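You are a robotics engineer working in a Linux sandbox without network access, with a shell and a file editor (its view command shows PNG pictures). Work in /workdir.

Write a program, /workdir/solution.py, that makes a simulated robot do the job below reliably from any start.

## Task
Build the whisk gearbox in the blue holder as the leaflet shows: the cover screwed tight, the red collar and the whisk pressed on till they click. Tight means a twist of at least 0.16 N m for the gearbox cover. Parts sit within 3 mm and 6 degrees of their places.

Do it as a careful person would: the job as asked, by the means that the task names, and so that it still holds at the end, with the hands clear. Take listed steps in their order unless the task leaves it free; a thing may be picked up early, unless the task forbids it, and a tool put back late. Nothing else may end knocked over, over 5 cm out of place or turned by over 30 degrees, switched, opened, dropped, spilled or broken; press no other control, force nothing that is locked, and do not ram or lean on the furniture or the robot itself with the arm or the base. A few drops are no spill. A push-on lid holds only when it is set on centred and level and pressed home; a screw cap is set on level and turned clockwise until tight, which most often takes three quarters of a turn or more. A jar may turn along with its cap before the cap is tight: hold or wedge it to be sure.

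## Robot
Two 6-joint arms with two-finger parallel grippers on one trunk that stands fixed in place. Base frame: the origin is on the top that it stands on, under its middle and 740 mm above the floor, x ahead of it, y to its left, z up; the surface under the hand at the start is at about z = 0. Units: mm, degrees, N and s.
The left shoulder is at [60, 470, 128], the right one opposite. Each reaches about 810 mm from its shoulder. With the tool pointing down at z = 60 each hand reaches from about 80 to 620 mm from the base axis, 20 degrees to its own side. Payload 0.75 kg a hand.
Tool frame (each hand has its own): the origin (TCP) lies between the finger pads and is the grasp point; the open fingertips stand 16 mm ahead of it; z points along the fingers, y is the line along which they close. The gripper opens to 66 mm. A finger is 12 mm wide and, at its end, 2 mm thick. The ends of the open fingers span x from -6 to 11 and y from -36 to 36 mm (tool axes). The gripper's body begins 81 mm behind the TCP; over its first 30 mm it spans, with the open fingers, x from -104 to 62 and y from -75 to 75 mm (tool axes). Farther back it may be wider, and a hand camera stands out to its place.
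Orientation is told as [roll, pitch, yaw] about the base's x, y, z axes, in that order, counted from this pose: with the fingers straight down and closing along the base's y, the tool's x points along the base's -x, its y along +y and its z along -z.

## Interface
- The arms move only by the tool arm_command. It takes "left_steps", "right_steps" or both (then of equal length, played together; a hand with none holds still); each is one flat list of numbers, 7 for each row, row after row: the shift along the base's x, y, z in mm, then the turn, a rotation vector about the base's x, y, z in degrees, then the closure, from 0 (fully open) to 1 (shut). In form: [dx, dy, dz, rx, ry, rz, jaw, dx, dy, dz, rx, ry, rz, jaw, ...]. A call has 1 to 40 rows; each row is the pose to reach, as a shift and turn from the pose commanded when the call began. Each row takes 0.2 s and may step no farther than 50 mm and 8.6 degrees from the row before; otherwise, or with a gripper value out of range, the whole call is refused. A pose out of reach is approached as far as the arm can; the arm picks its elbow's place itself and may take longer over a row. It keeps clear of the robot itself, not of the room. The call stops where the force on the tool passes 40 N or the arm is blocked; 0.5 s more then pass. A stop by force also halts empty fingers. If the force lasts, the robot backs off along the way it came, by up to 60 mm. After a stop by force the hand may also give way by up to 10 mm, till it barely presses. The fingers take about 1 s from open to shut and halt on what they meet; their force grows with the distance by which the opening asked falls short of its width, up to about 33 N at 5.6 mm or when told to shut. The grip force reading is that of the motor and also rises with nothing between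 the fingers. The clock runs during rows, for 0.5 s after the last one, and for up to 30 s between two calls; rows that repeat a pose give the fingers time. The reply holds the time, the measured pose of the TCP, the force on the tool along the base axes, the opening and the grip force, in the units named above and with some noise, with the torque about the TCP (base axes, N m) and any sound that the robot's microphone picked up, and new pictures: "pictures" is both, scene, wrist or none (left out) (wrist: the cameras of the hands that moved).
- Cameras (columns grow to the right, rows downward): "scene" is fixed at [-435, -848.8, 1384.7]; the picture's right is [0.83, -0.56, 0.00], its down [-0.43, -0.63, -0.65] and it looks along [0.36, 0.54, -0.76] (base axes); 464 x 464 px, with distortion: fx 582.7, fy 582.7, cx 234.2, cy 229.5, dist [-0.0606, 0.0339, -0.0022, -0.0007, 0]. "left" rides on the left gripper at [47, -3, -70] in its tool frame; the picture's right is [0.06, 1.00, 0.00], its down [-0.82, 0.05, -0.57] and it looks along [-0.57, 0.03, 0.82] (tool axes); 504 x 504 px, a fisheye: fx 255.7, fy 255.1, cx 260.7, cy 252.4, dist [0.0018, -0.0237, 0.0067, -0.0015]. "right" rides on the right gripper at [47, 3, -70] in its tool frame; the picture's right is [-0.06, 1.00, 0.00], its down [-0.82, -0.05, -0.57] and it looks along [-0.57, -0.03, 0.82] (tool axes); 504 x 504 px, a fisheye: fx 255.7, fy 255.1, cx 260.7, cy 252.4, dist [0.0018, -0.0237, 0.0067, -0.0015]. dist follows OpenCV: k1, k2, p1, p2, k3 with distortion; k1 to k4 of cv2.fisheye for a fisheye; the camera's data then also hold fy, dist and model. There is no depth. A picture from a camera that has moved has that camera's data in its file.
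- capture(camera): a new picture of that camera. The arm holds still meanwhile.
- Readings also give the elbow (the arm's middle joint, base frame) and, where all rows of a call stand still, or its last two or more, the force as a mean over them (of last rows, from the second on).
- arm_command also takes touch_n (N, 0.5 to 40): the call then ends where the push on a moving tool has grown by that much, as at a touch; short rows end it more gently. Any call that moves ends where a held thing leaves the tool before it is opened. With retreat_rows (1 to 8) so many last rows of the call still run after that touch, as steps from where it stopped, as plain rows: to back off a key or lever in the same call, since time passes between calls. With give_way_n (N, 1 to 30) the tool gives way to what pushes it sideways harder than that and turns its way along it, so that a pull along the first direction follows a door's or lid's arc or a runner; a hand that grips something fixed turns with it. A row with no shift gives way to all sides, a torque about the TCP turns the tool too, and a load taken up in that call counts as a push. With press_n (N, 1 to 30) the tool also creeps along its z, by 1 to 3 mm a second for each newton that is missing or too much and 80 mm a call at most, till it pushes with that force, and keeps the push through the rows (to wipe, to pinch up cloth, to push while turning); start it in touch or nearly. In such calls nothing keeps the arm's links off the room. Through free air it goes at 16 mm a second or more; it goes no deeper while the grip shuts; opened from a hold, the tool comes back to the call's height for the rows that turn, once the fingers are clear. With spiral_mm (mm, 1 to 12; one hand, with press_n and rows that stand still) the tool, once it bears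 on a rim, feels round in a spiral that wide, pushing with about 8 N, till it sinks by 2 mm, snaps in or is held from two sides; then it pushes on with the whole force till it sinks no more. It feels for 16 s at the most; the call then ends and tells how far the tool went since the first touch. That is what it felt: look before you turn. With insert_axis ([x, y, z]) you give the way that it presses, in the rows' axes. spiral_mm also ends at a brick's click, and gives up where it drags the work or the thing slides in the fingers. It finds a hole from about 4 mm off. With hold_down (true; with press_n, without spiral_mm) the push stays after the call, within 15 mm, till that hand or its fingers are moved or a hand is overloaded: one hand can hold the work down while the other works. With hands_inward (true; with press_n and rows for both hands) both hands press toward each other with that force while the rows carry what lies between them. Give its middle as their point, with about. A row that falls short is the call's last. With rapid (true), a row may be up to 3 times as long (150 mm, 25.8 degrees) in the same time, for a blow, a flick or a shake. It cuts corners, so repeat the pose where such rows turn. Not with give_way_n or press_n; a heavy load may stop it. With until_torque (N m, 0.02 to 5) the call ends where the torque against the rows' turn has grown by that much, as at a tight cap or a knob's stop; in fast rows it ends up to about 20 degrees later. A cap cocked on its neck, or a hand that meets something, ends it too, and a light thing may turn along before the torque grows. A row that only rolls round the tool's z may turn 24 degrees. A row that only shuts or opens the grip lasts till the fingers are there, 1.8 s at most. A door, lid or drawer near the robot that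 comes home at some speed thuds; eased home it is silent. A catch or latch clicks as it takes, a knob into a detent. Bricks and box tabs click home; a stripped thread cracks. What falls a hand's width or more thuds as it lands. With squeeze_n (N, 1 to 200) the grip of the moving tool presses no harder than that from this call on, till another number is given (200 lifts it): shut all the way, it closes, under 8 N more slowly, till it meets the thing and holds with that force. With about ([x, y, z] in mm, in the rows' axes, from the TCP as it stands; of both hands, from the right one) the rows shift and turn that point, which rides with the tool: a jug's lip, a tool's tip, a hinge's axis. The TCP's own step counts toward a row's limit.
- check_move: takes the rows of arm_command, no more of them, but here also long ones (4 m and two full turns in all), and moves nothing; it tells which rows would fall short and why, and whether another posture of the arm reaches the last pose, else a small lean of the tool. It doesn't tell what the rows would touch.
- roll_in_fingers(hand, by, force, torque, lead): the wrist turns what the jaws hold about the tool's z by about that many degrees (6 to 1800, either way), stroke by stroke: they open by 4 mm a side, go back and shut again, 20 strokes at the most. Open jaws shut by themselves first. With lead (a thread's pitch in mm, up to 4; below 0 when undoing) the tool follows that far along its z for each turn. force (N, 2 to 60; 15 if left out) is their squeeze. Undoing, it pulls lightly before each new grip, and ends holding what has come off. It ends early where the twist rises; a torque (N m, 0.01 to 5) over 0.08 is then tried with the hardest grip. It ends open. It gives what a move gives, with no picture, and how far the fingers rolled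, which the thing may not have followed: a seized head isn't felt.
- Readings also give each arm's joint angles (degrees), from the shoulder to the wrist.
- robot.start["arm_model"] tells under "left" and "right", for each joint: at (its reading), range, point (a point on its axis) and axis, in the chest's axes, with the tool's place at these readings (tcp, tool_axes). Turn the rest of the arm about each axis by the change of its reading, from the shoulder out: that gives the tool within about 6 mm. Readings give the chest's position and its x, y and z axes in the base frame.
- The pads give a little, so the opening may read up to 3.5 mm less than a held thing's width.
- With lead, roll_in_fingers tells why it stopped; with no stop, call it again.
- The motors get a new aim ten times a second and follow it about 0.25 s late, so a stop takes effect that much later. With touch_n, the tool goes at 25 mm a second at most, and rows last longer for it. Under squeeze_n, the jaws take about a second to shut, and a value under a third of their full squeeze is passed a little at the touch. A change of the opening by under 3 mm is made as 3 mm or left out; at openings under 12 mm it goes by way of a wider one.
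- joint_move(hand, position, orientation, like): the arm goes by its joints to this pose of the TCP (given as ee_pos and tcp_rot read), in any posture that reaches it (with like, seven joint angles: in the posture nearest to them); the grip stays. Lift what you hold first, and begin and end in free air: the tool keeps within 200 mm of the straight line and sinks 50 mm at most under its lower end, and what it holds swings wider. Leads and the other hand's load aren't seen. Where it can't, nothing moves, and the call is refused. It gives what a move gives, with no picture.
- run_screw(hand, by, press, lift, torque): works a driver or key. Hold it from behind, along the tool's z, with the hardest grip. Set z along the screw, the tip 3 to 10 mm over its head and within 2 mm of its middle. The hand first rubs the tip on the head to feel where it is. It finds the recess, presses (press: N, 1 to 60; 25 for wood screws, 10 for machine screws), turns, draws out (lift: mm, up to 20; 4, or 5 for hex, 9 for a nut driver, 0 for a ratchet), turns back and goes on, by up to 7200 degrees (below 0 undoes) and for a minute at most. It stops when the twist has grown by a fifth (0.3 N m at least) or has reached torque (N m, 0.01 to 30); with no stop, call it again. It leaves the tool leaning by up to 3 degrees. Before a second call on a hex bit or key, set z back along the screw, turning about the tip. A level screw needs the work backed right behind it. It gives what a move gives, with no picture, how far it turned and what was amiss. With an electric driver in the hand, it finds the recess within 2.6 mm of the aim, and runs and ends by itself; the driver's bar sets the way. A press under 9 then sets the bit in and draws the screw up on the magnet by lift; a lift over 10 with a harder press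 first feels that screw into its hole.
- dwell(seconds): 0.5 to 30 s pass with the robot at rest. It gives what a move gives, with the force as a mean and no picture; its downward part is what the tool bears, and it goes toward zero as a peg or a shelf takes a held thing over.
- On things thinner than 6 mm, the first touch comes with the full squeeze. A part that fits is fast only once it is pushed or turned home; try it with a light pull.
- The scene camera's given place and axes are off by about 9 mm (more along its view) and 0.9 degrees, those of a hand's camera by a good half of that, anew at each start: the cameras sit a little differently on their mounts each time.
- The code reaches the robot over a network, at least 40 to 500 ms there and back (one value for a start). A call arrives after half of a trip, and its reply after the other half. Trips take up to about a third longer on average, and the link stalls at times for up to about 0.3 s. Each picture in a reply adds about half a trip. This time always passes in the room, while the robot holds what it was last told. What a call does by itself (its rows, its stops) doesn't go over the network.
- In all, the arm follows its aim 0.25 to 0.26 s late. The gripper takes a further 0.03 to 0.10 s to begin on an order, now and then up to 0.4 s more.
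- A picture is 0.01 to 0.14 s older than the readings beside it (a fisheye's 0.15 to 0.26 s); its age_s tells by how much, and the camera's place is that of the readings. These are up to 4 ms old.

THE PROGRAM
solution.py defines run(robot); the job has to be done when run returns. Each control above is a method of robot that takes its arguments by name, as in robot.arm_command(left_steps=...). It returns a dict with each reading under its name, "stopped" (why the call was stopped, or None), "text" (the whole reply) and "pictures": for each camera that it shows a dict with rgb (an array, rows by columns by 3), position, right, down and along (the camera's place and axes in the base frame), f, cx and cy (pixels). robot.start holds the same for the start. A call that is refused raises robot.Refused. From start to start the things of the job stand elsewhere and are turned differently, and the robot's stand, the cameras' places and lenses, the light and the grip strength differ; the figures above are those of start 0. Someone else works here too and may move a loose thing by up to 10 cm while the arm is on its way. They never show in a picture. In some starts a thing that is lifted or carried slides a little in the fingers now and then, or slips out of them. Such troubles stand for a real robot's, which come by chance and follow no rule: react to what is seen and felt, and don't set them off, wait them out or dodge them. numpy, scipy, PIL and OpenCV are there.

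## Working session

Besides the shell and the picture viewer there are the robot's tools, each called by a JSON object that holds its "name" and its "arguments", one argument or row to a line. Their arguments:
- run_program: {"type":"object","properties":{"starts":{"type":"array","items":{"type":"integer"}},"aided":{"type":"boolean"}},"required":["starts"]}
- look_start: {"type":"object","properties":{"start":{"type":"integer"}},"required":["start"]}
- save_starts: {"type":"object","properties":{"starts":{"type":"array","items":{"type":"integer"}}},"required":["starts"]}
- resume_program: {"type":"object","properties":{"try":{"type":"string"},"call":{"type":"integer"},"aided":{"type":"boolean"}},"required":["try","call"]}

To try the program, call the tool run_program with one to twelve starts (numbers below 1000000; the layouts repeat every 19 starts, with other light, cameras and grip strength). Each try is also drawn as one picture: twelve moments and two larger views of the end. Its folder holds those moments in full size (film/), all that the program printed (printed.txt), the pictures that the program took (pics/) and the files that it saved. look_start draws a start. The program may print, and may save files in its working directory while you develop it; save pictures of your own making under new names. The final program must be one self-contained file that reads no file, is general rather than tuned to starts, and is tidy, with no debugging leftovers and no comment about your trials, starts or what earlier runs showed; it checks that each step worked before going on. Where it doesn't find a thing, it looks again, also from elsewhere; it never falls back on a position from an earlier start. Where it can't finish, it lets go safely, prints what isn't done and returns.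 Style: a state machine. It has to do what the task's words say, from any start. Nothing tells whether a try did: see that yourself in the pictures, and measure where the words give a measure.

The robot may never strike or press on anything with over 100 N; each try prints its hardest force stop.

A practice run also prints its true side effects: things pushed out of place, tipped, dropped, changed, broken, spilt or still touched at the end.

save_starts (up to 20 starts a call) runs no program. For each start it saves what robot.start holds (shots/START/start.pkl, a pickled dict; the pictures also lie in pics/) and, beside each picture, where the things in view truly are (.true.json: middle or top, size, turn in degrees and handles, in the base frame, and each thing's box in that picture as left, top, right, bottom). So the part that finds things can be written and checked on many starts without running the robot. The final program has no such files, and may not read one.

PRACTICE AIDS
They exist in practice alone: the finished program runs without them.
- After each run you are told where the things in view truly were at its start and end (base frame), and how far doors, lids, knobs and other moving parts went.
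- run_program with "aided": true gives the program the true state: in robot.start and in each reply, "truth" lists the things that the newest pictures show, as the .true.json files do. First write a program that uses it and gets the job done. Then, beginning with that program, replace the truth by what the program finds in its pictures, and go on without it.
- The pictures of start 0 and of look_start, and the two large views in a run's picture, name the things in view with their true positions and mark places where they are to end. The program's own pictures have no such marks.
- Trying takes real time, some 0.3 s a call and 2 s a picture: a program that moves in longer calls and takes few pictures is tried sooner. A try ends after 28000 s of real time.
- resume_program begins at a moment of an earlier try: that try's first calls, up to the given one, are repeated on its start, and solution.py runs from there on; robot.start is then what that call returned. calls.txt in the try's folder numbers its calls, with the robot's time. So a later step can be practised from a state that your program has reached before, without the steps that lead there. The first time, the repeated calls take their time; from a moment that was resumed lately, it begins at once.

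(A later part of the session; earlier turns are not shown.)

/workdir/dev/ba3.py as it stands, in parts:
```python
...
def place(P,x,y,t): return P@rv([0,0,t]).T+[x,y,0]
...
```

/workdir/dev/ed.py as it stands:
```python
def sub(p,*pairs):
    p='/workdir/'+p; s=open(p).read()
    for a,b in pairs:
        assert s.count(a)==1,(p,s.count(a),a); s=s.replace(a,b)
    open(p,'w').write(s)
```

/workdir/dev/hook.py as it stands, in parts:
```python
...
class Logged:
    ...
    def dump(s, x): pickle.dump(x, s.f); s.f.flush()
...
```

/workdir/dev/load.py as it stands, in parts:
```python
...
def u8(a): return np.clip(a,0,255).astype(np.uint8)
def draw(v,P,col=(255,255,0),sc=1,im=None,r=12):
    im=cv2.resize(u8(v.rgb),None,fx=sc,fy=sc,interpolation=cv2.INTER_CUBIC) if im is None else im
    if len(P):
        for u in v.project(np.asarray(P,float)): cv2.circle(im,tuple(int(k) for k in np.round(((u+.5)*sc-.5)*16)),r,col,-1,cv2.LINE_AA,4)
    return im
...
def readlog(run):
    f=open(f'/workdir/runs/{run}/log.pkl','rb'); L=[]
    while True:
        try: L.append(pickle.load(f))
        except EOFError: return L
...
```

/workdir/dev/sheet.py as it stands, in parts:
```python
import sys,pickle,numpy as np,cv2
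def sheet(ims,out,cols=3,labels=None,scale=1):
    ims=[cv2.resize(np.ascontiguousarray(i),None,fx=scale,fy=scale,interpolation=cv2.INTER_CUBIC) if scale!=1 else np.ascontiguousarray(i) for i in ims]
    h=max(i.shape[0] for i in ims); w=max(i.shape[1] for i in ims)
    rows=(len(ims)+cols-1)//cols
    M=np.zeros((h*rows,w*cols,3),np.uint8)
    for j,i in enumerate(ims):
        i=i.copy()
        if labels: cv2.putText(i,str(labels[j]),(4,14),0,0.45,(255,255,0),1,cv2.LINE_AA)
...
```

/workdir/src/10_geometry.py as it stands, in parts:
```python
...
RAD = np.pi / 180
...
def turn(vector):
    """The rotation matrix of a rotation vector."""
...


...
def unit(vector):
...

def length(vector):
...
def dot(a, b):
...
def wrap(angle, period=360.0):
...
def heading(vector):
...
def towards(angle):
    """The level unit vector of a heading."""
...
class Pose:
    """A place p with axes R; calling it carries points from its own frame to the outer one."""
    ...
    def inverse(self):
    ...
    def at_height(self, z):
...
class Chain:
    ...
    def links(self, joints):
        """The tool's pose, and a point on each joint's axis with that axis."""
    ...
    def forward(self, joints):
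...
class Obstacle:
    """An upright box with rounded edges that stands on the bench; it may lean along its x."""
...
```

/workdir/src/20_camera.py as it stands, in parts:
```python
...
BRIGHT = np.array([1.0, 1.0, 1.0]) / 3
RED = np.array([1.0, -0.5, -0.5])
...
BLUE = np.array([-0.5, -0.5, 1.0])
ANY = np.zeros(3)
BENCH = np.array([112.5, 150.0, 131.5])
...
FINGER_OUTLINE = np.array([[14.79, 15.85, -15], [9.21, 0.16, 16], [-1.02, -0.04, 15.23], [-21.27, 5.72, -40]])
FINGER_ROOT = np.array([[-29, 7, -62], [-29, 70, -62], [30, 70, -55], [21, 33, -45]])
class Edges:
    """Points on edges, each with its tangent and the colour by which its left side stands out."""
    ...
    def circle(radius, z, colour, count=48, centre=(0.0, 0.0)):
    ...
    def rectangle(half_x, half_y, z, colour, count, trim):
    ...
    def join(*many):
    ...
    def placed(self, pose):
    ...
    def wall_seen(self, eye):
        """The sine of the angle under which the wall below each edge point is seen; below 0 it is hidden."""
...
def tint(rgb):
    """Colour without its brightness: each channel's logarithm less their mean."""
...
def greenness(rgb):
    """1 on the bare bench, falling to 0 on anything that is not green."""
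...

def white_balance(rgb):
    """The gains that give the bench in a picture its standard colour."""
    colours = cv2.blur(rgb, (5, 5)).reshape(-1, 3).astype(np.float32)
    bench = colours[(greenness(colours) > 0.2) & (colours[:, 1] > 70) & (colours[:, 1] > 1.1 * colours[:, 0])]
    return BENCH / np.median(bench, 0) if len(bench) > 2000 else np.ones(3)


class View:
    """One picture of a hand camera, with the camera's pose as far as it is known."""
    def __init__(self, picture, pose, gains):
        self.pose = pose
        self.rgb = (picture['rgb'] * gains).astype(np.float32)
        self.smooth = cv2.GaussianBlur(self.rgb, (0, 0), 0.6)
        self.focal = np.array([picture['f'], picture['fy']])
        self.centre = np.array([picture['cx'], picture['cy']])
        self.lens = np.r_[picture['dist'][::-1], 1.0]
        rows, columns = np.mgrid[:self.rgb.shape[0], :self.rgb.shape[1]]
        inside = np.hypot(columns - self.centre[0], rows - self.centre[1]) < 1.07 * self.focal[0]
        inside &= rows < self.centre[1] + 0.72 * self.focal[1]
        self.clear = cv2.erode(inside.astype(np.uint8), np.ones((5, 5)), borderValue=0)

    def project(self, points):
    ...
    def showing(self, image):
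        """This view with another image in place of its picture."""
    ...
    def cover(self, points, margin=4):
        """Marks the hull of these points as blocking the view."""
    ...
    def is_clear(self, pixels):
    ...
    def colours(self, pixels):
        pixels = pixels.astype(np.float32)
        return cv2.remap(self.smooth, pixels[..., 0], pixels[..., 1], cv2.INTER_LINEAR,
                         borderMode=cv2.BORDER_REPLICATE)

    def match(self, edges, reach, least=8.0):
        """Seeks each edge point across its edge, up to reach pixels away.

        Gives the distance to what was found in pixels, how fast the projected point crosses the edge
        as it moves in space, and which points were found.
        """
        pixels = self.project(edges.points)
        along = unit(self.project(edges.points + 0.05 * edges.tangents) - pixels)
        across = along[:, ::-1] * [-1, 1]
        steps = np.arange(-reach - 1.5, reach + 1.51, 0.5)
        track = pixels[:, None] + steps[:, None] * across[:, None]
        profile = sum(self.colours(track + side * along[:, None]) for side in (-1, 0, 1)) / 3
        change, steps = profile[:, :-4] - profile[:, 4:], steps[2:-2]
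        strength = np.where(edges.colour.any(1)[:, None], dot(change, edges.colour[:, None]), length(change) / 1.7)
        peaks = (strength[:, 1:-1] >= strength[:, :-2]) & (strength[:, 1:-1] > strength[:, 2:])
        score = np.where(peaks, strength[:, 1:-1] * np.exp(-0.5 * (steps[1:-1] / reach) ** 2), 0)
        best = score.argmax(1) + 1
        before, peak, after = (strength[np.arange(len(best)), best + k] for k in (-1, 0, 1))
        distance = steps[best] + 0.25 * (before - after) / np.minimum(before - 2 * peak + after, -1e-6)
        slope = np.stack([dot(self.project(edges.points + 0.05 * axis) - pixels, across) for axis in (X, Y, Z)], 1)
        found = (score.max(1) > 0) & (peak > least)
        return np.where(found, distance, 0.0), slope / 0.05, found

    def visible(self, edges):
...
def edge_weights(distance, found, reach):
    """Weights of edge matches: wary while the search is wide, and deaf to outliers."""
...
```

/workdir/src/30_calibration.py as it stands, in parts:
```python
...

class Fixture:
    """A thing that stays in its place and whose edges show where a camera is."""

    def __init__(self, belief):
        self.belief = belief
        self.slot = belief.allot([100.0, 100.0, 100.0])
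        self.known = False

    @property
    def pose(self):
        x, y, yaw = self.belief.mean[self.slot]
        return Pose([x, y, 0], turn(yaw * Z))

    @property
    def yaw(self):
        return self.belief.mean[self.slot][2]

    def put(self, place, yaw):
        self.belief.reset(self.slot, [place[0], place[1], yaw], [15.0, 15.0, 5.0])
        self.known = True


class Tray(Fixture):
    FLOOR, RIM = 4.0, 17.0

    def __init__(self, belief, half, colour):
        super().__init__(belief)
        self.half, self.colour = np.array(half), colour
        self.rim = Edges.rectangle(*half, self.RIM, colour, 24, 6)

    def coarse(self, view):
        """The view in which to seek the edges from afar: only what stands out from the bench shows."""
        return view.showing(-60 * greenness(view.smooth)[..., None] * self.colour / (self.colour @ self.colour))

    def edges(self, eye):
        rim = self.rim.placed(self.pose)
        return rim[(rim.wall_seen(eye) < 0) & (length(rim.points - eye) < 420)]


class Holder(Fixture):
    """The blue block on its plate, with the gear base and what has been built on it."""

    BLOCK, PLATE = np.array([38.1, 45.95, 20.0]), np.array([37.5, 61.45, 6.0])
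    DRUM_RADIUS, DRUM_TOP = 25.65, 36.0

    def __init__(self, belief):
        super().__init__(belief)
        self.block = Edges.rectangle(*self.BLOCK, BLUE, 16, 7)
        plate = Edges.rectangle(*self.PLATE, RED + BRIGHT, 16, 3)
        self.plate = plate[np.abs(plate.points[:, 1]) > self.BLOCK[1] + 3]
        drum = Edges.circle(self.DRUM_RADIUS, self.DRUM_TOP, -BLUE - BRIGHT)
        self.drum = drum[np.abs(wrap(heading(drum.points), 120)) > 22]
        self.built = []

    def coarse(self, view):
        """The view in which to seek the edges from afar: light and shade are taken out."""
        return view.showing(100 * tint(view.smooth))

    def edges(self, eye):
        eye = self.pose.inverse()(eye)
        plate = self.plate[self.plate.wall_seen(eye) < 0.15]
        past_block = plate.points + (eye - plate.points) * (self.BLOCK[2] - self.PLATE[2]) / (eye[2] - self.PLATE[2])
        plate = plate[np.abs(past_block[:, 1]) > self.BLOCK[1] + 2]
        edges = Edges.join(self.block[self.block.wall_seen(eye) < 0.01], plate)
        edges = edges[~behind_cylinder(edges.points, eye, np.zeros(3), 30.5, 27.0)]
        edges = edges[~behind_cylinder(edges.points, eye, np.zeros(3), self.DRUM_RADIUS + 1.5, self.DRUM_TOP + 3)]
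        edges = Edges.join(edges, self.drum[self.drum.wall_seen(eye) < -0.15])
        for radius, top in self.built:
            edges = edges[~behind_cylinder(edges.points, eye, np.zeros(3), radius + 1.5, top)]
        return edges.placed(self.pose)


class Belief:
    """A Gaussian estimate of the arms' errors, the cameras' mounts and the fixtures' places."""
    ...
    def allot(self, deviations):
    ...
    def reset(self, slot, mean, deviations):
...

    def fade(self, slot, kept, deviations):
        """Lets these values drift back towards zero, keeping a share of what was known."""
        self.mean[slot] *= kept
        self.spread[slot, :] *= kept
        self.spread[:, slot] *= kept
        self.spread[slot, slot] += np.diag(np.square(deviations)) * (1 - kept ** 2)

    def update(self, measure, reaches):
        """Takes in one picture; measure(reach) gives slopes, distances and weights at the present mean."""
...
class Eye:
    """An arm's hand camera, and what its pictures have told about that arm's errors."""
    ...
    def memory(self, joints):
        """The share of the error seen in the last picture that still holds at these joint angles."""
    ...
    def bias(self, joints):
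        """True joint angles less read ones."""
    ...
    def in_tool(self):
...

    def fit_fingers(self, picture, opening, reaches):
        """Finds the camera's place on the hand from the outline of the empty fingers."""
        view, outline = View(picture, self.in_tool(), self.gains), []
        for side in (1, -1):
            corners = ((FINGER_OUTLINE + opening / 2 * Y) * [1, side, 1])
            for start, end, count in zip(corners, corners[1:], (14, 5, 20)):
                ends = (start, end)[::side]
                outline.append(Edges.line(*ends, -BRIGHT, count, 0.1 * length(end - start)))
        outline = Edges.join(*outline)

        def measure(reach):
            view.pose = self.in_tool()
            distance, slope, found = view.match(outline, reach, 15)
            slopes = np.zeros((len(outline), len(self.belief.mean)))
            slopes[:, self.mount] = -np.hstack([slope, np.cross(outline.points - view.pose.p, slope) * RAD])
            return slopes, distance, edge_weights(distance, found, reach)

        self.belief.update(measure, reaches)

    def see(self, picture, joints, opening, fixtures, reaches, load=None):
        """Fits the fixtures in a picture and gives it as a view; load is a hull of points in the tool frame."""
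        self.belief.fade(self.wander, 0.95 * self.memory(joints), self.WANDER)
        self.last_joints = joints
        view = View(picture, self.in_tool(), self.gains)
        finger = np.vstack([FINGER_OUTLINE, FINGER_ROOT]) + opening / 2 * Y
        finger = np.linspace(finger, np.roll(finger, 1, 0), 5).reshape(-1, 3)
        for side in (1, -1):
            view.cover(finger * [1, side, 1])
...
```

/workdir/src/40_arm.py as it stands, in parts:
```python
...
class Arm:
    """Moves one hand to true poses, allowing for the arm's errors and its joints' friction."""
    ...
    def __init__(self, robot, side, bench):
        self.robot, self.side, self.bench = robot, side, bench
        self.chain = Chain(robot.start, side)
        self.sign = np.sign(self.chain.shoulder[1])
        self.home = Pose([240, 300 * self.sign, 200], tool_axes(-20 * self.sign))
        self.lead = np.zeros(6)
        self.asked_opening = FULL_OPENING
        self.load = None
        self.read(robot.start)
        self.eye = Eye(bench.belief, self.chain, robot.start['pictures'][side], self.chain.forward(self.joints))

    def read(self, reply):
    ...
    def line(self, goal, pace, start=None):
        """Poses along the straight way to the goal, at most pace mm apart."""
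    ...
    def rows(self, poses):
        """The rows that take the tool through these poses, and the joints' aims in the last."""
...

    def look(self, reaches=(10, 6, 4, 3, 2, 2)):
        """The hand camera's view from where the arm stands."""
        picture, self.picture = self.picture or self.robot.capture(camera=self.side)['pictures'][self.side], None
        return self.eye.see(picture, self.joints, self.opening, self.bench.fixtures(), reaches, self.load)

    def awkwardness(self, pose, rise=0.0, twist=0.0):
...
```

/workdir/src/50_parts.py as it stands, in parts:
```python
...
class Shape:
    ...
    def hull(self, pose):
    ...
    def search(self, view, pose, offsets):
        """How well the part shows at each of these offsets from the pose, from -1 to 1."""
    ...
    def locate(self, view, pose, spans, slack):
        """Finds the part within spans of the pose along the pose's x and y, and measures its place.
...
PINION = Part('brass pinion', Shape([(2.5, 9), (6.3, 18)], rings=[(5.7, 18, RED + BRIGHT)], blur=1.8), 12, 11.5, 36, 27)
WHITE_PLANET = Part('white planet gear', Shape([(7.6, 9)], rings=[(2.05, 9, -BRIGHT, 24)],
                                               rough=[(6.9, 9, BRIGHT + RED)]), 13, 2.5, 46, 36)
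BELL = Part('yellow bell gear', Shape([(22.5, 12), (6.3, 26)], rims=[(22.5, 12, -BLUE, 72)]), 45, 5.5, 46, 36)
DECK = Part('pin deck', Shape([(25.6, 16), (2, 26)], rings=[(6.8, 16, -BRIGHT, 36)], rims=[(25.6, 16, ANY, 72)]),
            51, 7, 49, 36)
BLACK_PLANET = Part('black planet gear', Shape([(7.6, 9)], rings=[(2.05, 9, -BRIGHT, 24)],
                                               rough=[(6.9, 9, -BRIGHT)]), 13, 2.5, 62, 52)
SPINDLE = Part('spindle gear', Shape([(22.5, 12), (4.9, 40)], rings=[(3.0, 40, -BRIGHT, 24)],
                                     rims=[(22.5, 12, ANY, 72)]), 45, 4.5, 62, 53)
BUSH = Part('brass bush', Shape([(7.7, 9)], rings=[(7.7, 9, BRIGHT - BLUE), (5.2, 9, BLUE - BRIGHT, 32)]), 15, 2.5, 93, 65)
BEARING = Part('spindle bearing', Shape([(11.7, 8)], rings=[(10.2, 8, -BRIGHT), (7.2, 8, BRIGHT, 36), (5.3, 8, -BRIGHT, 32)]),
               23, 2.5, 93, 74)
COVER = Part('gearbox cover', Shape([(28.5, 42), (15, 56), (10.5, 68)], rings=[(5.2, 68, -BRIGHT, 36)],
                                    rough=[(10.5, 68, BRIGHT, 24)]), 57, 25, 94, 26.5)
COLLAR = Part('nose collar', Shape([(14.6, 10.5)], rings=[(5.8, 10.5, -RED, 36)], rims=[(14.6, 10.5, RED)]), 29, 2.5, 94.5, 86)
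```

View /workdir/v/a.png

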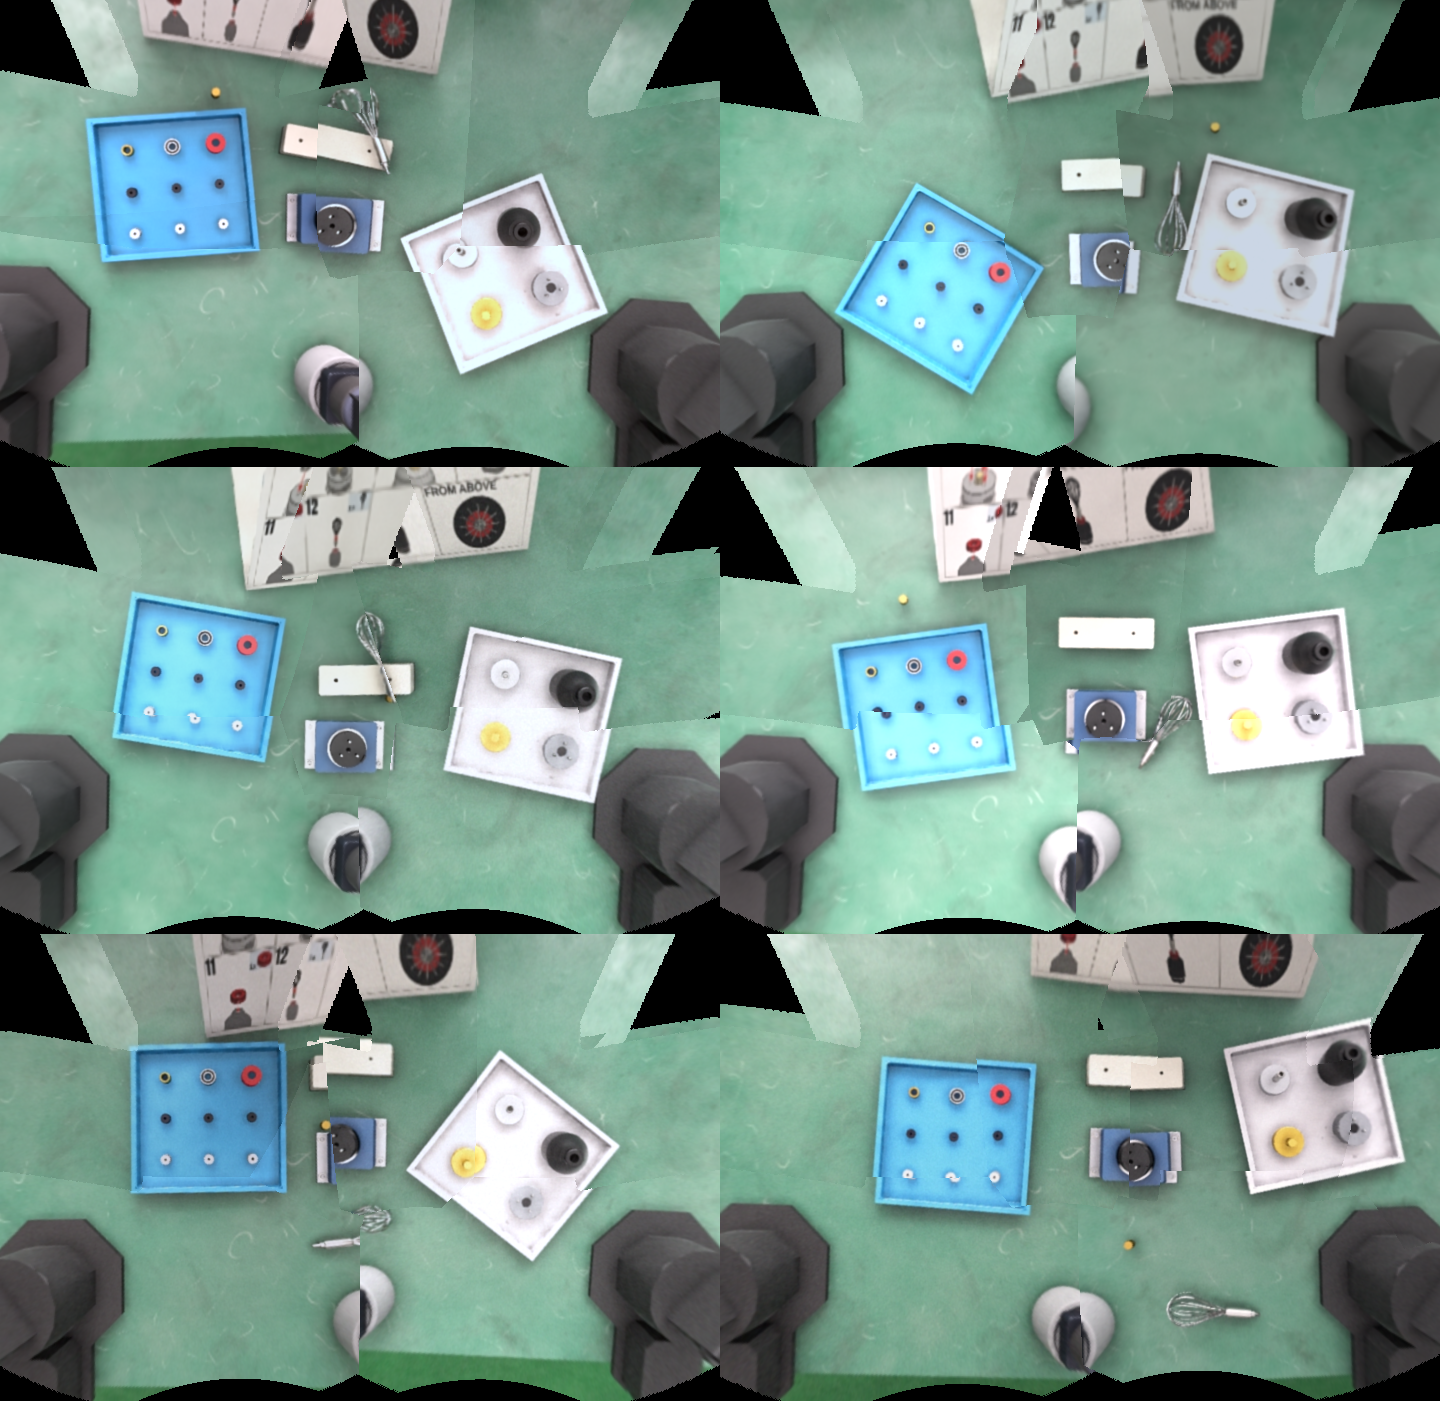

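```bash
cd /workdir; python - <<'E'
import sys; sys.path.insert(0,'dev')
from ed import sub
sub('src/20_camera.py',
('''def white_balance(rgb):
    """The gains that give the bench in a picture its standard colour."""
    colours = cv2.blur(rgb, (5, 5)).reshape(-1, 3).astype(np.float32)
    bench = colours[(greenness(colours) > 0.2) & (colours[:, 1] > 70) & (colours[:, 1] > 1.1 * colours[:, 0])]
    return BENCH / np.median(bench, 0) if len(bench) > 2000 else np.ones(3)
''','''def white_balance(rgb):
    """The gains that give the bench in a picture its standard colour."""
    colours = cv2.blur(rgb, (5, 5)).reshape(-1, 3).astype(np.float32)
    bench = colours[(greenness(colours) > 0.2) & (colours[:, 1] > 70) & (colours[:, 1] > 1.1 * colours[:, 0])]
    return BENCH / np.median(bench, 0) if len(bench) > 5000 else np.ones(3)
'''),
('''        self.rgb = (picture['rgb'] * gains).astype(np.float32)
''','''        self.rgb = (picture['rgb'] * gains).astype(np.float32)
        self.rgb *= white_balance(self.rgb)[1]
'''),
('''    def match(self, edges, reach, least=8.0):
        """Seeks each edge point across its edge, up to reach pixels away.

        Gives the distance to what was found in pixels, how fast the projected point crosses the edge
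        as it moves in space, and which points were found.
        """
        pixels = self.project(edges.points)
        along = unit(self.project(edges.points + 0.05 * edges.tangents) - pixels)
        across = along[:, ::-1] * [-1, 1]
        steps = np.arange(-reach - 1.5, reach + 1.51, 0.5)
        track = pixels[:, None] + steps[:, None] * across[:, None]
''','''    def crossing(self, edges):
        """Each edge point's pixel, the way across its edge there, and how fast it goes that way as it moves."""
        pixels = self.project(edges.points)
        across = unit(self.project(edges.points + 0.05 * edges.tangents) - pixels)[:, ::-1] * [-1, 1]
        slope = np.stack([dot(self.project(edges.points + 0.05 * axis) - pixels, across) for axis in (X, Y, Z)], 1)
        return pixels, across, slope / 0.05

    def match(self, edges, reach, least=8.0):
        """Seeks each edge point across its edge, up to reach pixels away.

        Gives the distance to what was found in pixels, the slope as from crossing, and which points were found.
        """
        pixels, across, slope = self.crossing(edges)
        along = across[:, ::-1] * [1, -1]
        steps = np.arange(-reach - 1.5, reach + 1.51, 0.5)
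        track = pixels[:, None] + steps[:, None] * across[:, None]
'''),
('''        slope = np.stack([dot(self.project(edges.points + 0.05 * axis) - pixels, across) for axis in (X, Y, Z)], 1)
        found = (score.max(1) > 0) & (peak > least)
        return np.where(found, distance, 0.0), slope / 0.05, found
''','''        found = (score.max(1) > 0) & (peak > least)
        return np.where(found, distance, 0.0), slope, found
'''),
('''        pixels = pixels.astype(np.float32)
        return cv2.remap(self.smooth, pixels[..., 0], pixels[..., 1], cv2.INTER_LINEAR,
                         borderMode=cv2.BORDER_REPLICATE)
''','''        return cv2.remap(self.smooth, pixels.astype(np.float32), None, cv2.INTER_LINEAR, borderMode=cv2.BORDER_REPLICATE)
'''))
s=open('src/30_calibration.py').read()
a=s.index('class Fixture:'); b=s.index('class Holder(Fixture)')
s=s[:a]+'''class Fixture:
    """A thing that stays in its place and whose edges show where a camera is.

    looks: how it looks from above, as boxes (kind of colour, half x, half y), each painted over the last.
    """

    def __init__(self, belief, name, half, top, colour, looks):
        self.belief, self.name, self.half, self.top, self.looks = belief, name, np.array(half), top, looks
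        self.rim = Edges.rectangle(*half, top, colour, 20, 7)
        self.slot = belief.allot([100.0, 100.0, 100.0])
        self.known = False

    @property
    def pose(self):
        x, y, yaw = self.belief.mean[self.slot]
        return Pose([x, y, 0], turn(yaw * Z))

    def put(self, pose):
        self.belief.reset(self.slot, [*pose.p[:2], heading(pose.R[:, 0])], [40.0, 40.0, 10.0])
        self.known = True

    def covers(self, points, margin=0.0):
        return self.known & (np.abs(self.pose.inverse()(points)[..., :2]) < self.half + margin).all(-1)


class Box(Fixture):
    """A tray, or the block for the whisk; floor is the height at which things lie on it."""

    def __init__(self, belief, name, half, top, floor, colour, looks):
        super().__init__(belief, name, half, top, colour, looks)
        self.floor, self.colour = floor, colour

    def coarse(self, view):
        """The view in which to seek the edges from afar: only what stands out from the bench shows."""
        return view.showing(-60 * greenness(view.smooth)[..., None] * self.colour / (self.colour @ self.colour))

    def edges(self, eye):
        rim = self.rim.placed(self.pose)
        return rim[(rim.wall_seen(eye) < 0) & (length(rim.points - eye) < 460)]

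    def obstacles(self):
        if self.floor == self.top:
            return [Obstacle(self.pose, self.top, self.half)]
        return [Obstacle(self.pose + self.pose.R[:, axis] * side * (self.half[axis] - 3), self.top,
                         np.where(np.arange(2) == axis, 4, self.half)) for axis in (0, 1) for side in (1, -1)]


'''+s[b:]
a=s.index('class Holder(Fixture)'); b=s.index('    def coarse(self, view):\n        """The view in which to seek the edges from afar: light')
s=s[:a]+'''class Holder(Fixture):
    """The blue block on its plate, with the gear base; built holds the radius and top of what stands on that."""

    PLATE, PLATE_TOP = np.array([37.5, 61.45]), 6.0
    DRUM_RADIUS, DRUM_TOP = 25.65, 36.0
    PINS = 12.6 * towards([0, 120, 240])

    def __init__(self, belief):
        looks = [('bare', 66, 52), (None, 50, 70), ('blue', 33, 41), (None, 32, 32), ('dark', 15, 15)]
        super().__init__(belief, 'holder', (38.1, 45.95), 20.0, BLUE, looks)
        self.floor = self.top
        plate = Edges.rectangle(*self.PLATE, self.PLATE_TOP, RED + BRIGHT, 16, 3)
        self.plate = plate[np.abs(plate.points[:, 1]) > self.half[1] + 3]
        drum = Edges.circle(self.DRUM_RADIUS, self.DRUM_TOP, -BLUE - BRIGHT)
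        self.drum = drum[np.abs(wrap(heading(drum.points), 120)) > 22]
        self.built = []

    def obstacles(self):
        return [Obstacle(self.pose, self.top, self.half), Obstacle(self.pose, self.PLATE_TOP, self.PLATE),
                Obstacle(self.pose, 27, radius=30), Obstacle(self.pose, self.DRUM_TOP + 3, radius=self.DRUM_RADIUS),
                *(Obstacle(Pose(self.pose(pin)), 46, radius=2) for pin in self.PINS)]

'''+s[b:]
s=s.replace('(self.BLOCK[2] - self.PLATE[2]) / (eye[2] - self.PLATE[2])','(self.top - self.PLATE_TOP) / (eye[2] - self.PLATE_TOP)').replace('self.BLOCK[1] + 2','self.half[1] + 2').replace('self.block[self.block.wall_seen(eye) < 0.01]','self.rim[self.rim.wall_seen(eye) < 0.01]')
a=s.index('    def see(self')
s=s[:a]+'''    def place(self, view):
        """Gives the view the pose that is now believed."""
        view.tool = self.chain.forward(view.joints + self.bias(view.joints))
        view.pose = view.tool @ self.in_tool()

    def view(self, picture, joints, opening):
        view = View(picture, self.in_tool(), self.gains)
        finger = np.vstack([FINGER_OUTLINE, FINGER_ROOT]) + opening / 2 * Y
        finger = np.linspace(finger, np.roll(finger, 1, 0), 5).reshape(-1, 3)
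        for side in (1, -1):
            view.cover(finger * [1, side, 1])
        view.eye, view.joints, view.matched = self, joints, {}
        self.place(view)
        return view

    def learn(self, view, fixtures, hints=None, load=None):
        """Fits the fixtures in a view, leaving out those that do not fit.

        hints: where fixtures seem to stand in the view as it is placed; load: points in the tool frame that hide them.
        """
        self.belief.fade(self.wander, 0.95 * self.memory(view.joints), self.WANDER)
        self.last_joints = view.joints
        hints = {fixture: view.project(pose(fixture.rim.points)) for fixture, pose in (hints or {}).items()}
        fixtures, before, free = list(fixtures), self.belief.saved(), view.clear.copy()
        if load is not None:
            view.cover(view.tool(load))
        coarse = {fixture: fixture.coarse(view) for fixture in fixtures}

        def measure(reach):
            tool, points, axes = self.chain.links(view.joints + self.bias(view.joints))
            view.pose = tool @ self.in_tool()
            by_joint = np.vstack([np.cross(axes, view.pose.p - points).T * RAD, axes.T])
            rows, view.matched = [(np.zeros((0, len(self.belief.mean))), np.zeros(0), np.zeros(0))], {}
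            for fixture in fixtures:
                edges = view.visible(fixture.edges(view.pose.p))
                if reach > 15 and fixture in hints:
                    edges = fixture.rim.placed(fixture.pose)
                    pixels, across, slope = view.crossing(edges)
                    distance, found = dot(hints[fixture] - pixels, across), np.ones(len(edges), bool)
                elif reach <= 15 and len(edges) >= 12:
                    coarse[fixture].pose = view.pose
                    distance, slope, found = (coarse[fixture] if reach > 3 else view).match(edges, reach)
                else:
                    continue
                by_camera = -np.hstack([slope, np.cross(edges.points - view.pose.p, slope) * RAD])
                slopes = np.zeros((len(edges), len(self.belief.mean)))
                slopes[:, self.offset] = slopes[:, self.wander] = by_camera @ by_joint
                slopes[:, self.mount] = by_camera @ np.kron(np.eye(2), tool.R)
                slopes[:, fixture.slot] = np.c_[slope[:, :2], np.cross(edges.points - fixture.pose.p, slope)[:, 2] * RAD]
                rows.append((slopes, distance, edge_weights(distance, found, reach)))
                view.matched[fixture] = (found & (np.abs(distance) < 1)).mean(), len(edges)
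            return tuple(np.concatenate(column) for column in zip(*rows))

        while True:
            self.belief.update(measure, (40, 30, 20, 15, 10, 6, 4, 3, 2, 2)[0 if hints else 4:])
            worst = min(view.matched, key=view.matched.get, default=None)
            if worst is None or view.matched[worst][0] > 0.6:
                break
            fixtures.remove(worst)
            self.belief.restore(before)
        view.clear = free
        self.place(view)
'''
s=s.replace('''    def fade(self, slot, kept''','''    def saved(self):
        return self.mean.copy(), self.spread.copy()

    def restore(self, saved):
        self.mean, self.spread = saved[0].copy(), saved[1].copy()

    def loosen(self, slot, deviations):
        self.spread[slot, slot] += np.diag(np.square(deviations))

    def fade(self, slot, kept''')
s=s.replace("def fit_fingers(self, picture, opening, reaches):","def fit_fingers(self, picture, opening):").replace("        self.belief.update(measure, reaches)\n\n    def place","        self.belief.update(measure, (25, 20, 15, 10, 6, 4, 3, 2, 2))\n\n    def place")
open('src/30_calibration.py','w').write(s)
sub('src/40_arm.py',('''    def look(self, reaches=(10, 6, 4, 3, 2, 2)):
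        """The hand camera's view from where the arm stands."""
        picture, self.picture = self.picture or self.robot.capture(camera=self.side)['pictures'][self.side], None
        return self.eye.see(picture, self.joints, self.opening, self.bench.fixtures(), reaches, self.load)
''','''    def look(self, afresh=False):
        """The hand camera's view from where the arm stands; afresh, the fixtures are sought all over it."""
        picture, self.picture = self.picture or self.robot.capture(camera=self.side)['pictures'][self.side], None
        view = self.eye.view(picture, self.joints, self.opening)
        self.bench.learn(view, afresh, self.load)
        return view
'''),
("        self.eye = Eye(bench.belief, self.chain, robot.start['pictures'][side], self.chain.forward(self.joints))\n","        self.eye = Eye(bench.belief, self.chain, self.picture, self.chain.forward(self.joints))\n        self.eye.fit_fingers(self.picture, self.opening)\n"))
E
cat > src/55_map.py <<'E'
# ---------------------------------------------------------------- the bench from above

def ramp(values, low, high):
    return np.clip((values - low) / (high - low), 0, 1)


class Map:
    """Views laid onto a level plane; each cell comes from the view that shows it best."""

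    def __init__(self, views, height, cell):
        self.cell = cell
        self.points = np.stack(np.meshgrid(np.arange(-120, 600, cell), np.arange(-560, 560, cell), [height],
                                           indexing='ij'), -1)[:, :, 0]
        self.rgb, self.sharpness = np.zeros(self.points.shape, np.float32), np.zeros(self.points.shape[:2])
        for view in views:
            pixels = view.project(self.points)
            sharpness = view.is_clear(pixels) * (view.pose.p[2] - height) / length(self.points - view.pose.p) ** 2
            better = sharpness > np.maximum(self.sharpness, 1 / 1400)
            self.rgb[better], self.sharpness[better] = view.colours(pixels)[better], sharpness[better]
        self.seen = (self.sharpness > 0).astype(np.float32)
        shade, bare = tint(self.rgb), ramp(greenness(self.rgb), 0.15, 0.6)
        blue = ramp(shade[..., 2] - shade[..., 0], 0.25, 0.45) * (1 - bare)
        self.kinds = {'bare': bare, 'taken': 1 - bare, 'blue': blue, 'dark': ramp(self.rgb.max(-1), 135, 105),
                      'pale': ramp(self.rgb.min(-1), 80, 120) * (1 - bare - blue)}

    def offsets(self, half):
        """The offsets of the cells in a square about its middle."""
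        steps = np.arange(-(half // self.cell), half // self.cell + 1) * self.cell
        return np.stack(np.meshgrid(steps, steps, [0.0], indexing='ij'), -1)[:, :, 0]

    def mean(self, image, region):
        """The image's mean over the region about each cell; where little of it is seen, the rest counts as 0."""
        kernel = (region / region.sum()).astype(np.float32)
        total, seen = (cv2.filter2D((layer * self.seen).astype(np.float32), -1, kernel, borderType=cv2.BORDER_CONSTANT)
                       for layer in (image, 1.0))
        return total / np.maximum(seen, 0.8)

    def best(self, scores, yaws):
        """The pose with the highest of the scores, which are one map for each yaw, and that score."""
        turned, row, column = np.unravel_index(np.argmax(scores), np.shape(scores))
        return Pose(self.points[row, column], turn(yaws[turned] * Z)).at_height(0), scores[turned][row, column]

    def match(self, looks, yaws):
        """Where something that looks like this stands, and how well it agrees."""
        offsets, scores = self.offsets(1.2 * max(length(box[1:3]) for box in looks)), []
        for yaw in yaws:
            local, painted = offsets @ turn(yaw * Z), np.full(offsets.shape[:2], -1)
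            for index, (_, half_x, half_y, *shift) in enumerate(looks):
                painted[(np.abs(local[..., 0] - sum(shift)) < half_x) & (np.abs(local[..., 1]) < half_y)] = index
            shares = [self.mean(self.kinds[box[0]], painted == index) for index, box in enumerate(looks) if box[0]]
            scores.append(np.prod(np.maximum(shares, 0), 0) ** (1 / len(shares)))
        return self.best(scores, yaws)
E
cat > src/60_bench.py <<'E'
class Bench:
    """What is known of the things on the bench."""

    def __init__(self):
        self.belief = Belief()
        self.holder = Holder(self.belief)
        self.block = Box(self.belief, 'whisk block', (22, 70), 18, 18, RED + BRIGHT,
                         [('bare', 44, 92), (None, 30, 80), ('pale', 17, 63)])
        self.boxes = [self.block] + [
            Box(self.belief, name, (110, 116), 17, 4, colour, [('bare', 140, 146), (None, 120, 126), (kind, 104, 110)])
            for name, kind, colour in (('blue tray', 'blue', BLUE), ('white tray', 'pale', RED + BRIGHT))]

    def learn(self, view, afresh, load):
        """Calibrates the view's arm by the fixtures that show in it."""
        hints = {}
        if afresh:
            above = Map([view], 18, 3.0)
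            for fixture in [self.holder] + self.boxes:
                pose, score = above.match(fixture.looks, np.arange(-44, 45, 4))
                view.scores = getattr(view, 'scores', {}); view.scores[fixture.name] = (round(score, 2), pose.p[:2], round(heading(pose.R[:, 0])))
                if score > 0.8:
                    hints[fixture] = pose
        new = [fixture for fixture in hints if not fixture.known]
        for fixture in new:
            fixture.put(hints[fixture])
        for box in self.boxes:
            self.belief.loosen(box.slot, [0.2, 0.2, 0.05])
        view.eye.learn(view, [fixture for fixture in [self.holder] + self.boxes if fixture.known], hints, load)
        for fixture in new:
            fixture.known = fixture in view.matched
E
cd dev; cat > t_map.py <<'E'
from load import *
import time
class R0:
    def __init__(s,st): s.start=st
def views(n,verbose=False):
    L=readlog(f'014_start{n}'); b=Bench(); R=R0(L[0][2]); A={s:Arm(R,s,b) for s in('left','right')}; V=[]
    for s,a in A.items(): V.append(a.look(True))
    for name,k,o in L[1:]:
        for s in o.get('pictures') or {}: A[s].read(o); V.append(A[s].look(True))
    return V,b,A
if __name__=='__main__':
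    ims=[]
    for n in map(int,sys.argv[1:]):
        t=time.time(); V,b,A=views(n); print(n,round(time.time()-t),[(f.name[:7],b.belief.mean[f.slot].round(1).tolist()) for f in [b.holder]+b.boxes])
        for v in V: print('   ',' '.join(f"{v.scores[f.name][0]:.2f}/{v.matched.get(f,(0,0))[0]:.2f},{v.matched.get(f,(0,0))[1]:<3}" for f in [b.holder]+b.boxes)); v.eye.place(v)
        ims.append(u8(Map(V,12,1.5).rgb)[::-1,::-1])
    sheet(ims,'/workdir/v/a.png',2)
E
python t_map.py 0 1 4 6 7 8
```

```text
0 14 [('holder', [252.6, 7.9, -1.0]), ('whisk b', [366.8, 9.2, -9.5]), ('blue tr', [300.4, 243.1, 5.7]), ('white t', [185.4, -235.7, 25.4])]
    0.95/1.00,76  0.96/0.00,0   0.96/1.00,80  0.46/0.00,0  
    0.95/1.00,94  0.97/1.00,40  0.52/0.00,0   0.65/0.00,0  
    0.96/1.00,95  0.96/0.00,0   0.97/1.00,80  0.48/0.00,0  
    0.88/1.00,60  0.97/0.97,40  0.29/0.00,0   0.73/0.00,0  
    0.74/0.00,0   0.72/0.00,0   0.92/1.00,41  0.62/0.00,0  
    0.59/0.00,0   0.76/0.00,0   0.19/0.00,0   0.93/1.00,72 
1 14 [('holder', [200.9, -35.2, 0.7]), ('whisk b', [326.0, -33.6, 0.6]), ('blue tr', [158.0, 220.7, -32.3]), ('white t', [246.2, -288.5, -10.2])]
    0.97/1.00,92  1.00/1.00,40  0.82/1.00,27  0.73/0.00,0  
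    0.96/0.99,97  1.00/1.00,40  0.44/0.00,0   0.90/1.00,80 
    0.50/0.00,0   0.99/1.00,40  0.63/1.00,37  0.51/0.00,0  
    0.77/0.00,0   0.98/1.00,40  0.21/0.00,0   0.81/1.00,52 
    0.76/0.97,39  0.71/0.00,0   0.95/1.00,76  0.58/0.00,0  
    0.83/1.00,73  0.78/0.00,0   0.34/0.00,0   0.90/1.00,66 
4 13 [('holder', [146.8, 6.5, -0.7]), ('whisk b', [247.3, -22.6, 1.3]), ('blue tr', [253.4, 225.0, -8.3]), ('white t', [199.8, -269.2, -10.8])]
    0.99/1.00,93  0.98/0.98,60  0.97/1.00,60  0.79/0.00,0  
    0.72/0.00,0   0.98/0.97,35  0.25/0.00,0   0.71/0.00,0  
    0.59/0.00,0   0.98/0.95,40  0.96/0.93,68  0.57/0.00,0  
    0.73/0.00,0   0.98/0.95,40  0.28/0.00,0   0.81/1.00,50 
    0.97/1.00,95  0.76/0.00,0   0.92/1.00,65  0.57/0.00,0  
    0.88/0.99,74  0.76/0.00,0   0.36/0.00,0   0.91/1.00,67 
6 14 [('holder', [197.0, -39.4, -0.2]), ('whisk b', [321.9, -40.0, -0.0]), ('blue tr', [215.9, 232.4, 11.4]), ('white t', [235.9, -289.4, 7.7])]
    0.97/1.00,74  1.00/1.00,40  0.97/1.00,80  0.66/0.00,0  
    0.84/1.00,80  1.00/1.00,60  0.57/1.00,14  0.78/0.00,0  
    0.65/0.00,0   1.00/1.00,40  0.87/1.00,54  0.60/0.00,0  
    0.91/1.00,64  1.00/1.00,40  0.34/0.00,0   0.86/1.00,62 
    0.77/0.99,72  0.72/0.00,0   0.89/0.86,59  0.59/0.00,0  
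    0.84/1.00,72  0.76/0.00,0   0.45/0.00,0   0.89/1.00,67 
7 14 [('holder', [241.2, 11.9, -0.3]), ('whisk b', [365.9, 11.7, -0.3]), ('blue tr', [302.1, 237.1, -0.4]), ('white t', [222.0, -241.2, -36.2])]
    0.98/1.00,97  0.96/1.00,31  0.93/1.00,74  0.51/0.00,0  
    0.99/1.00,78  0.96/1.00,27  0.47/0.00,0   0.87/1.00,40 
    0.88/1.00,78  1.00/1.00,40  0.93/1.00,76  0.48/0.00,0  
    0.96/1.00,79  0.98/1.00,39  0.36/0.00,0   0.94/1.00,63 
    0.67/0.00,0   0.71/0.00,0   0.85/1.00,44  0.49/0.00,0  
    0.46/0.00,0   0.79/0.00,0   0.13/0.00,0   0.94/1.00,58 
8 14 [('holder', [249.6, -93.8, -0.3]), ('whisk b', [374.4, -94.5, -0.2]), ('blue tr', [275.7, 172.8, -2.7]), ('white t', [318.7, -359.2, 10.2])]
    0.98/1.00,78  1.00/1.00,40  0.93/1.00,52  0.54/0.00,0  
    0.99/1.00,97  1.00/1.00,37  0.48/0.00,0   0.95/1.00,74 
    0.81/1.00,38  1.00/1.00,15  0.97/1.00,80  0.40/0.00,0  
    0.99/1.00,78  0.99/1.00,31  0.34/0.00,0   0.96/1.00,46 
    0.68/0.00,0   0.71/0.00,0   0.95/0.95,62  0.55/0.00,0  
    0.60/0.00,0   0.83/1.00,13  0.30/0.00,0   0.76/1.00,28 
```

```bash
cd /workdir; python - <<'E'
import sys; sys.path.insert(0,'dev')
from ed import sub
s=open('src/60_bench.py').read(); a=s.index('    def learn(')
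s=s[:a]+'''    def learn(self, view, afresh, load):
        """Calibrates the view's arm by the fixtures that show in it; afresh, they are sought all over it."""
        fixtures, sighted = [self.holder] + self.boxes, {}
        if afresh:
            above = Map([view], 18, 3.0)
            for fixture in fixtures:
                pose, score = above.match(fixture.looks, np.arange(-44, 45, 4))
                if score > (0.9 if fixture is self.block else 0.84):
                    sighted[fixture] = pose
        hints = {fixture: view.project(pose(fixture.rim.points)) for fixture, pose in sighted.items()}
        for box in self.boxes:
            self.belief.loosen(box.slot, [0.2, 0.2, 0.05])
        near = [fixture for fixture, pose in sighted.items() if length(pose.p - fixture.pose.p) < 70]
        view.eye.learn(view, [fixture for fixture in fixtures if fixture.known], {key: hints[key] for key in near}, load)
        for fixture, pose in sighted.items():
            if fixture not in view.matched and (fixture in self.boxes or not fixture.known):
                before, known, matched = self.belief.saved(), fixture.known, view.matched
                fixture.put(pose)
                view.eye.learn(view, [fixture], {fixture: hints[fixture]}, load)
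                if fixture not in view.matched:
                    self.belief.restore(before)
                    fixture.known = known
                view.matched.update(matched)
'''
open('src/60_bench.py','w').write(s)
sub('src/30_calibration.py',("        hints = {fixture: view.project(pose(fixture.rim.points)) for fixture, pose in (hints or {}).items()}\n",""),
("def learn(self, view, fixtures, hints=None, load=None):","def learn(self, view, fixtures, hints, load):"),
("hints: where fixtures seem to stand in the view as it is placed; load","hints: roughly the pixels of some fixtures' rims; load"))
sub('dev/t_map.py',("""        for v in V: print('   ',' '.join(f"{v.scores[f.name][0]:.2f}/{v.matched.get(f,(0,0))[0]:.2f},{v.matched.get(f,(0,0))[1]:<3}" for f in [b.holder]+b.boxes)); v.eye.place(v)""","""        for v in V: v.eye.place(v)"""))
E
cd dev; cat > t_col.py <<'E'
from t_map import *
def truth(n):
    T = {}
    for f in sorted(glob.glob(f'/workdir/shots/{n % 19}/pics/*.true.json')):
        for t in json.load(open(f))['things']:
            if all(length(np.array(t['centre']) - u['centre']) > 5 for u in T.get(t['name'], [])): T.setdefault(t['name'], []).append(t)
    return T
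if __name__=='__main__':
  faces={PINION:[(2,18)],WHITE_PLANET:[(4.3,9)],BLACK_PLANET:[(4.3,9)],BELL:[(16,12)],DECK:[(19.5,16),(3,10)],SPINDLE:[(16,12),(0,26)],BUSH:[(6.4,9)],BEARING:[(8.7,8),(11,8)],COVER:[(20,46),(8,68)],COLLAR:[(10,10.5)]}
  D={};Q={};ims=[];S={}
  for n in range(10):
    V,b,A=views(n); T=truth(n); print(n,[(f.known,b.belief.mean[f.slot].round(0).tolist()) for f in [b.holder]+b.boxes])
    for v in V: v.eye.place(v)
    S[n]=(V,b)
    for part,fs in faces.items():
        for t in T[part.name]:
            P=Pose([*t['centre'][:2],t['foot_top_z'][0]])
            for v in V:
                if length(v.pose.p-P.p)>400 or not v.is_clear(v.project(part.shape.hull(P))).all(): continue
                p,q=part.shape.locate(v,P,(13,13),.1); Q.setdefault(part.name,[]).append([q,length(p.p-P.p),part.shape.search(v,p,np.zeros((1,3)))[0]])
                for r,z in fs:
                    c=np.median(v.colours(v.project(p(Edges.circle(r,z,ANY,16).points))[None])[0],0); D.setdefault((part.name,r),[]).append([np.log((c[0]+8)/(c[1]+8)),np.log((c[2]+8)/(c[1]+8)),np.log(c[1]+8)])
    if n==4:
        F=Pose([520,-33,0],turn(9*Z)); E=np.vstack([Edges.line([-96.5,y,0],[-96.5+265*k,y,265],ANY,30).points for y in(-210,210) for k in (0.2,0.3,.4)]+[Edges.line([-96.5,-210,0],[-96.5,210,0],ANY,60).points])
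        ims=[draw(v,F(E))[::-1,::-1] for v in (V[0],V[2],V[3])]
  for V,b in S.values():
      for v in V: v.eye=None; v.matched={}
  pickle.dump(S,open('/tmp/survey.pkl','wb'))
  for k,d in D.items(): print(k,len(d),np.median(d,0),np.percentile(d,5,0),np.percentile(d,95,0))
  for k,d in Q.items(): print(k,np.median(d,0),np.percentile(d,5,0),np.percentile(d,95,0))
  sheet(ims,'/workdir/v/a.png',3)
E
python t_col.py
```

```text
0 [(True, [252.0, 8.0, -1.0]), (True, [366.0, 9.0, -10.0]), (True, [300.0, 244.0, 6.0]), (True, [185.0, -235.0, 25.0])]
1 [(True, [200.0, -41.0, 1.0]), (True, [324.0, -40.0, 1.0]), (True, [157.0, 215.0, -32.0]), (True, [245.0, -294.0, -10.0])]
2 [(True, [249.0, 10.0, 0.0]), (False, [0.0, 0.0, 0.0]), (True, [269.0, 261.0, -2.0]), (True, [307.0, -256.0, 5.0])]
3 [(True, [244.0, 11.0, 0.0]), (True, [369.0, 11.0, 0.0]), (True, [255.0, 292.0, 8.0]), (True, [236.0, -260.0, 3.0])]
4 [(True, [146.0, 6.0, -1.0]), (True, [246.0, -23.0, 1.0]), (True, [253.0, 225.0, -8.0]), (True, [198.0, -271.0, -11.0])]
5 [(True, [250.0, 15.0, 0.0]), (True, [375.0, 17.0, 0.0]), (True, [176.0, 249.0, 19.0]), (True, [214.0, -242.0, -18.0])]
6 [(True, [197.0, -39.0, -0.0]), (True, [322.0, -40.0, -0.0]), (True, [216.0, 232.0, 11.0]), (True, [237.0, -289.0, 8.0])]
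7 [(True, [242.0, 12.0, -0.0]), (True, [367.0, 12.0, -0.0]), (True, [303.0, 237.0, -0.0]), (True, [223.0, -241.0, -36.0])]
8 [(True, [250.0, -94.0, -0.0]), (True, [375.0, -94.0, -0.0]), (True, [276.0, 173.0, -3.0]), (True, [319.0, -359.0, 10.0])]
9 [(True, [244.0, 10.0, -0.0]), (True, [342.0, 19.0, 6.0]), (True, [312.0, 279.0, -16.0]), (True, [174.0, -226.0, -22.0])]
('brass pinion', 2) 21 [ 0.22 -0.61  5.18] [ 0.03 -0.66  4.76] [ 0.25 -0.14  5.41]
('white planet gear', 4.3) 71 [-0.01  0.03  5.46] [-0.06  0.01  5.35] [0.03 0.07 5.73]
('black planet gear', 4.3) 84 [-0.08  0.19  4.33] [-0.25  0.13  4.13] [-0.    0.25  4.55]
('yellow bell gear', 16) 20 [ 0.1  -0.61  5.4 ] [-0.04 -0.76  5.34] [ 0.19 -0.39  5.57]
('pin deck', 19.5) 16 [0.   0.05 5.26] [-0.01  0.04  5.22] [0.03 0.05 5.35]
('pin deck', 3) 16 [0.04 0.03 4.29] [0.02 0.01 4.09] [0.06 0.07 4.47]
('spindle gear', 16) 29 [0.   0.04 5.48] [-0.05  0.02  5.31] [0.04 0.06 5.59]
('spindle gear', 0) 29 [0.03 0.01 5.12] [-0.02 -0.01  4.72] [0.06 0.03 5.4 ]
('brass bush', 6.4) 28 [-0.03 -0.15  5.19] [-0.09 -0.22  5.09] [ 0.07 -0.09  5.29]
('spindle bearing', 8.7) 30 [0.   0.05 4.84] [-0.06  0.03  4.62] [0.04 0.06 5.08]
('spindle bearing', 11) 30 [-0.12  0.1   5.25] [-0.15  0.07  5.13] [-0.07  0.12  5.4 ]
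('gearbox cover', 20) 21 [0.01 0.03 4.22] [-0.02 -0.    4.03] [0.05 0.05 4.32]
('gearbox cover', 8) 21 [0.03 0.03 4.4 ] [-0.01  0.02  4.23] [0.06 0.05 4.61]
('nose collar', 10) 29 [0.93 0.09 4.54] [0.72 0.07 4.34] [1.14 0.13 4.69]
brass pinion [1.   6.51 1.  ] [0.62 2.87 0.84] [1.   8.55 1.  ]
white planet gear [1.   5.07 1.  ] [1.   2.8  0.98] [1.   8.56 1.  ]
black planet gear [1.   5.52 0.84] [0.38 2.45 0.65] [1.   8.34 0.97]
yellow bell gear [1.   3.31 1.  ] [1.   1.96 0.95] [ 1.   10.05  1.  ]
pin deck [0.86 4.85 0.83] [0.71 1.42 0.64] [ 0.94 10.09  0.92]
spindle gear [0.69 5.64 0.77] [0.4  1.67 0.49] [ 0.78 11.4   0.92]
brass bush [0.89 5.85 1.  ] [0.66 2.69 0.96] [1.   7.85 1.  ]
spindle bearing [0.88 5.61 0.87] [0.71 2.61 0.38] [1.   7.52 0.99]
gearbox cover [1.   5.2  0.57] [0.58 2.17 0.45] [ 1.   14.33  0.75]
nose collar [1.   6.03 1.  ] [0.74 2.81 1.  ] [1.   8.11 1.  ]
```

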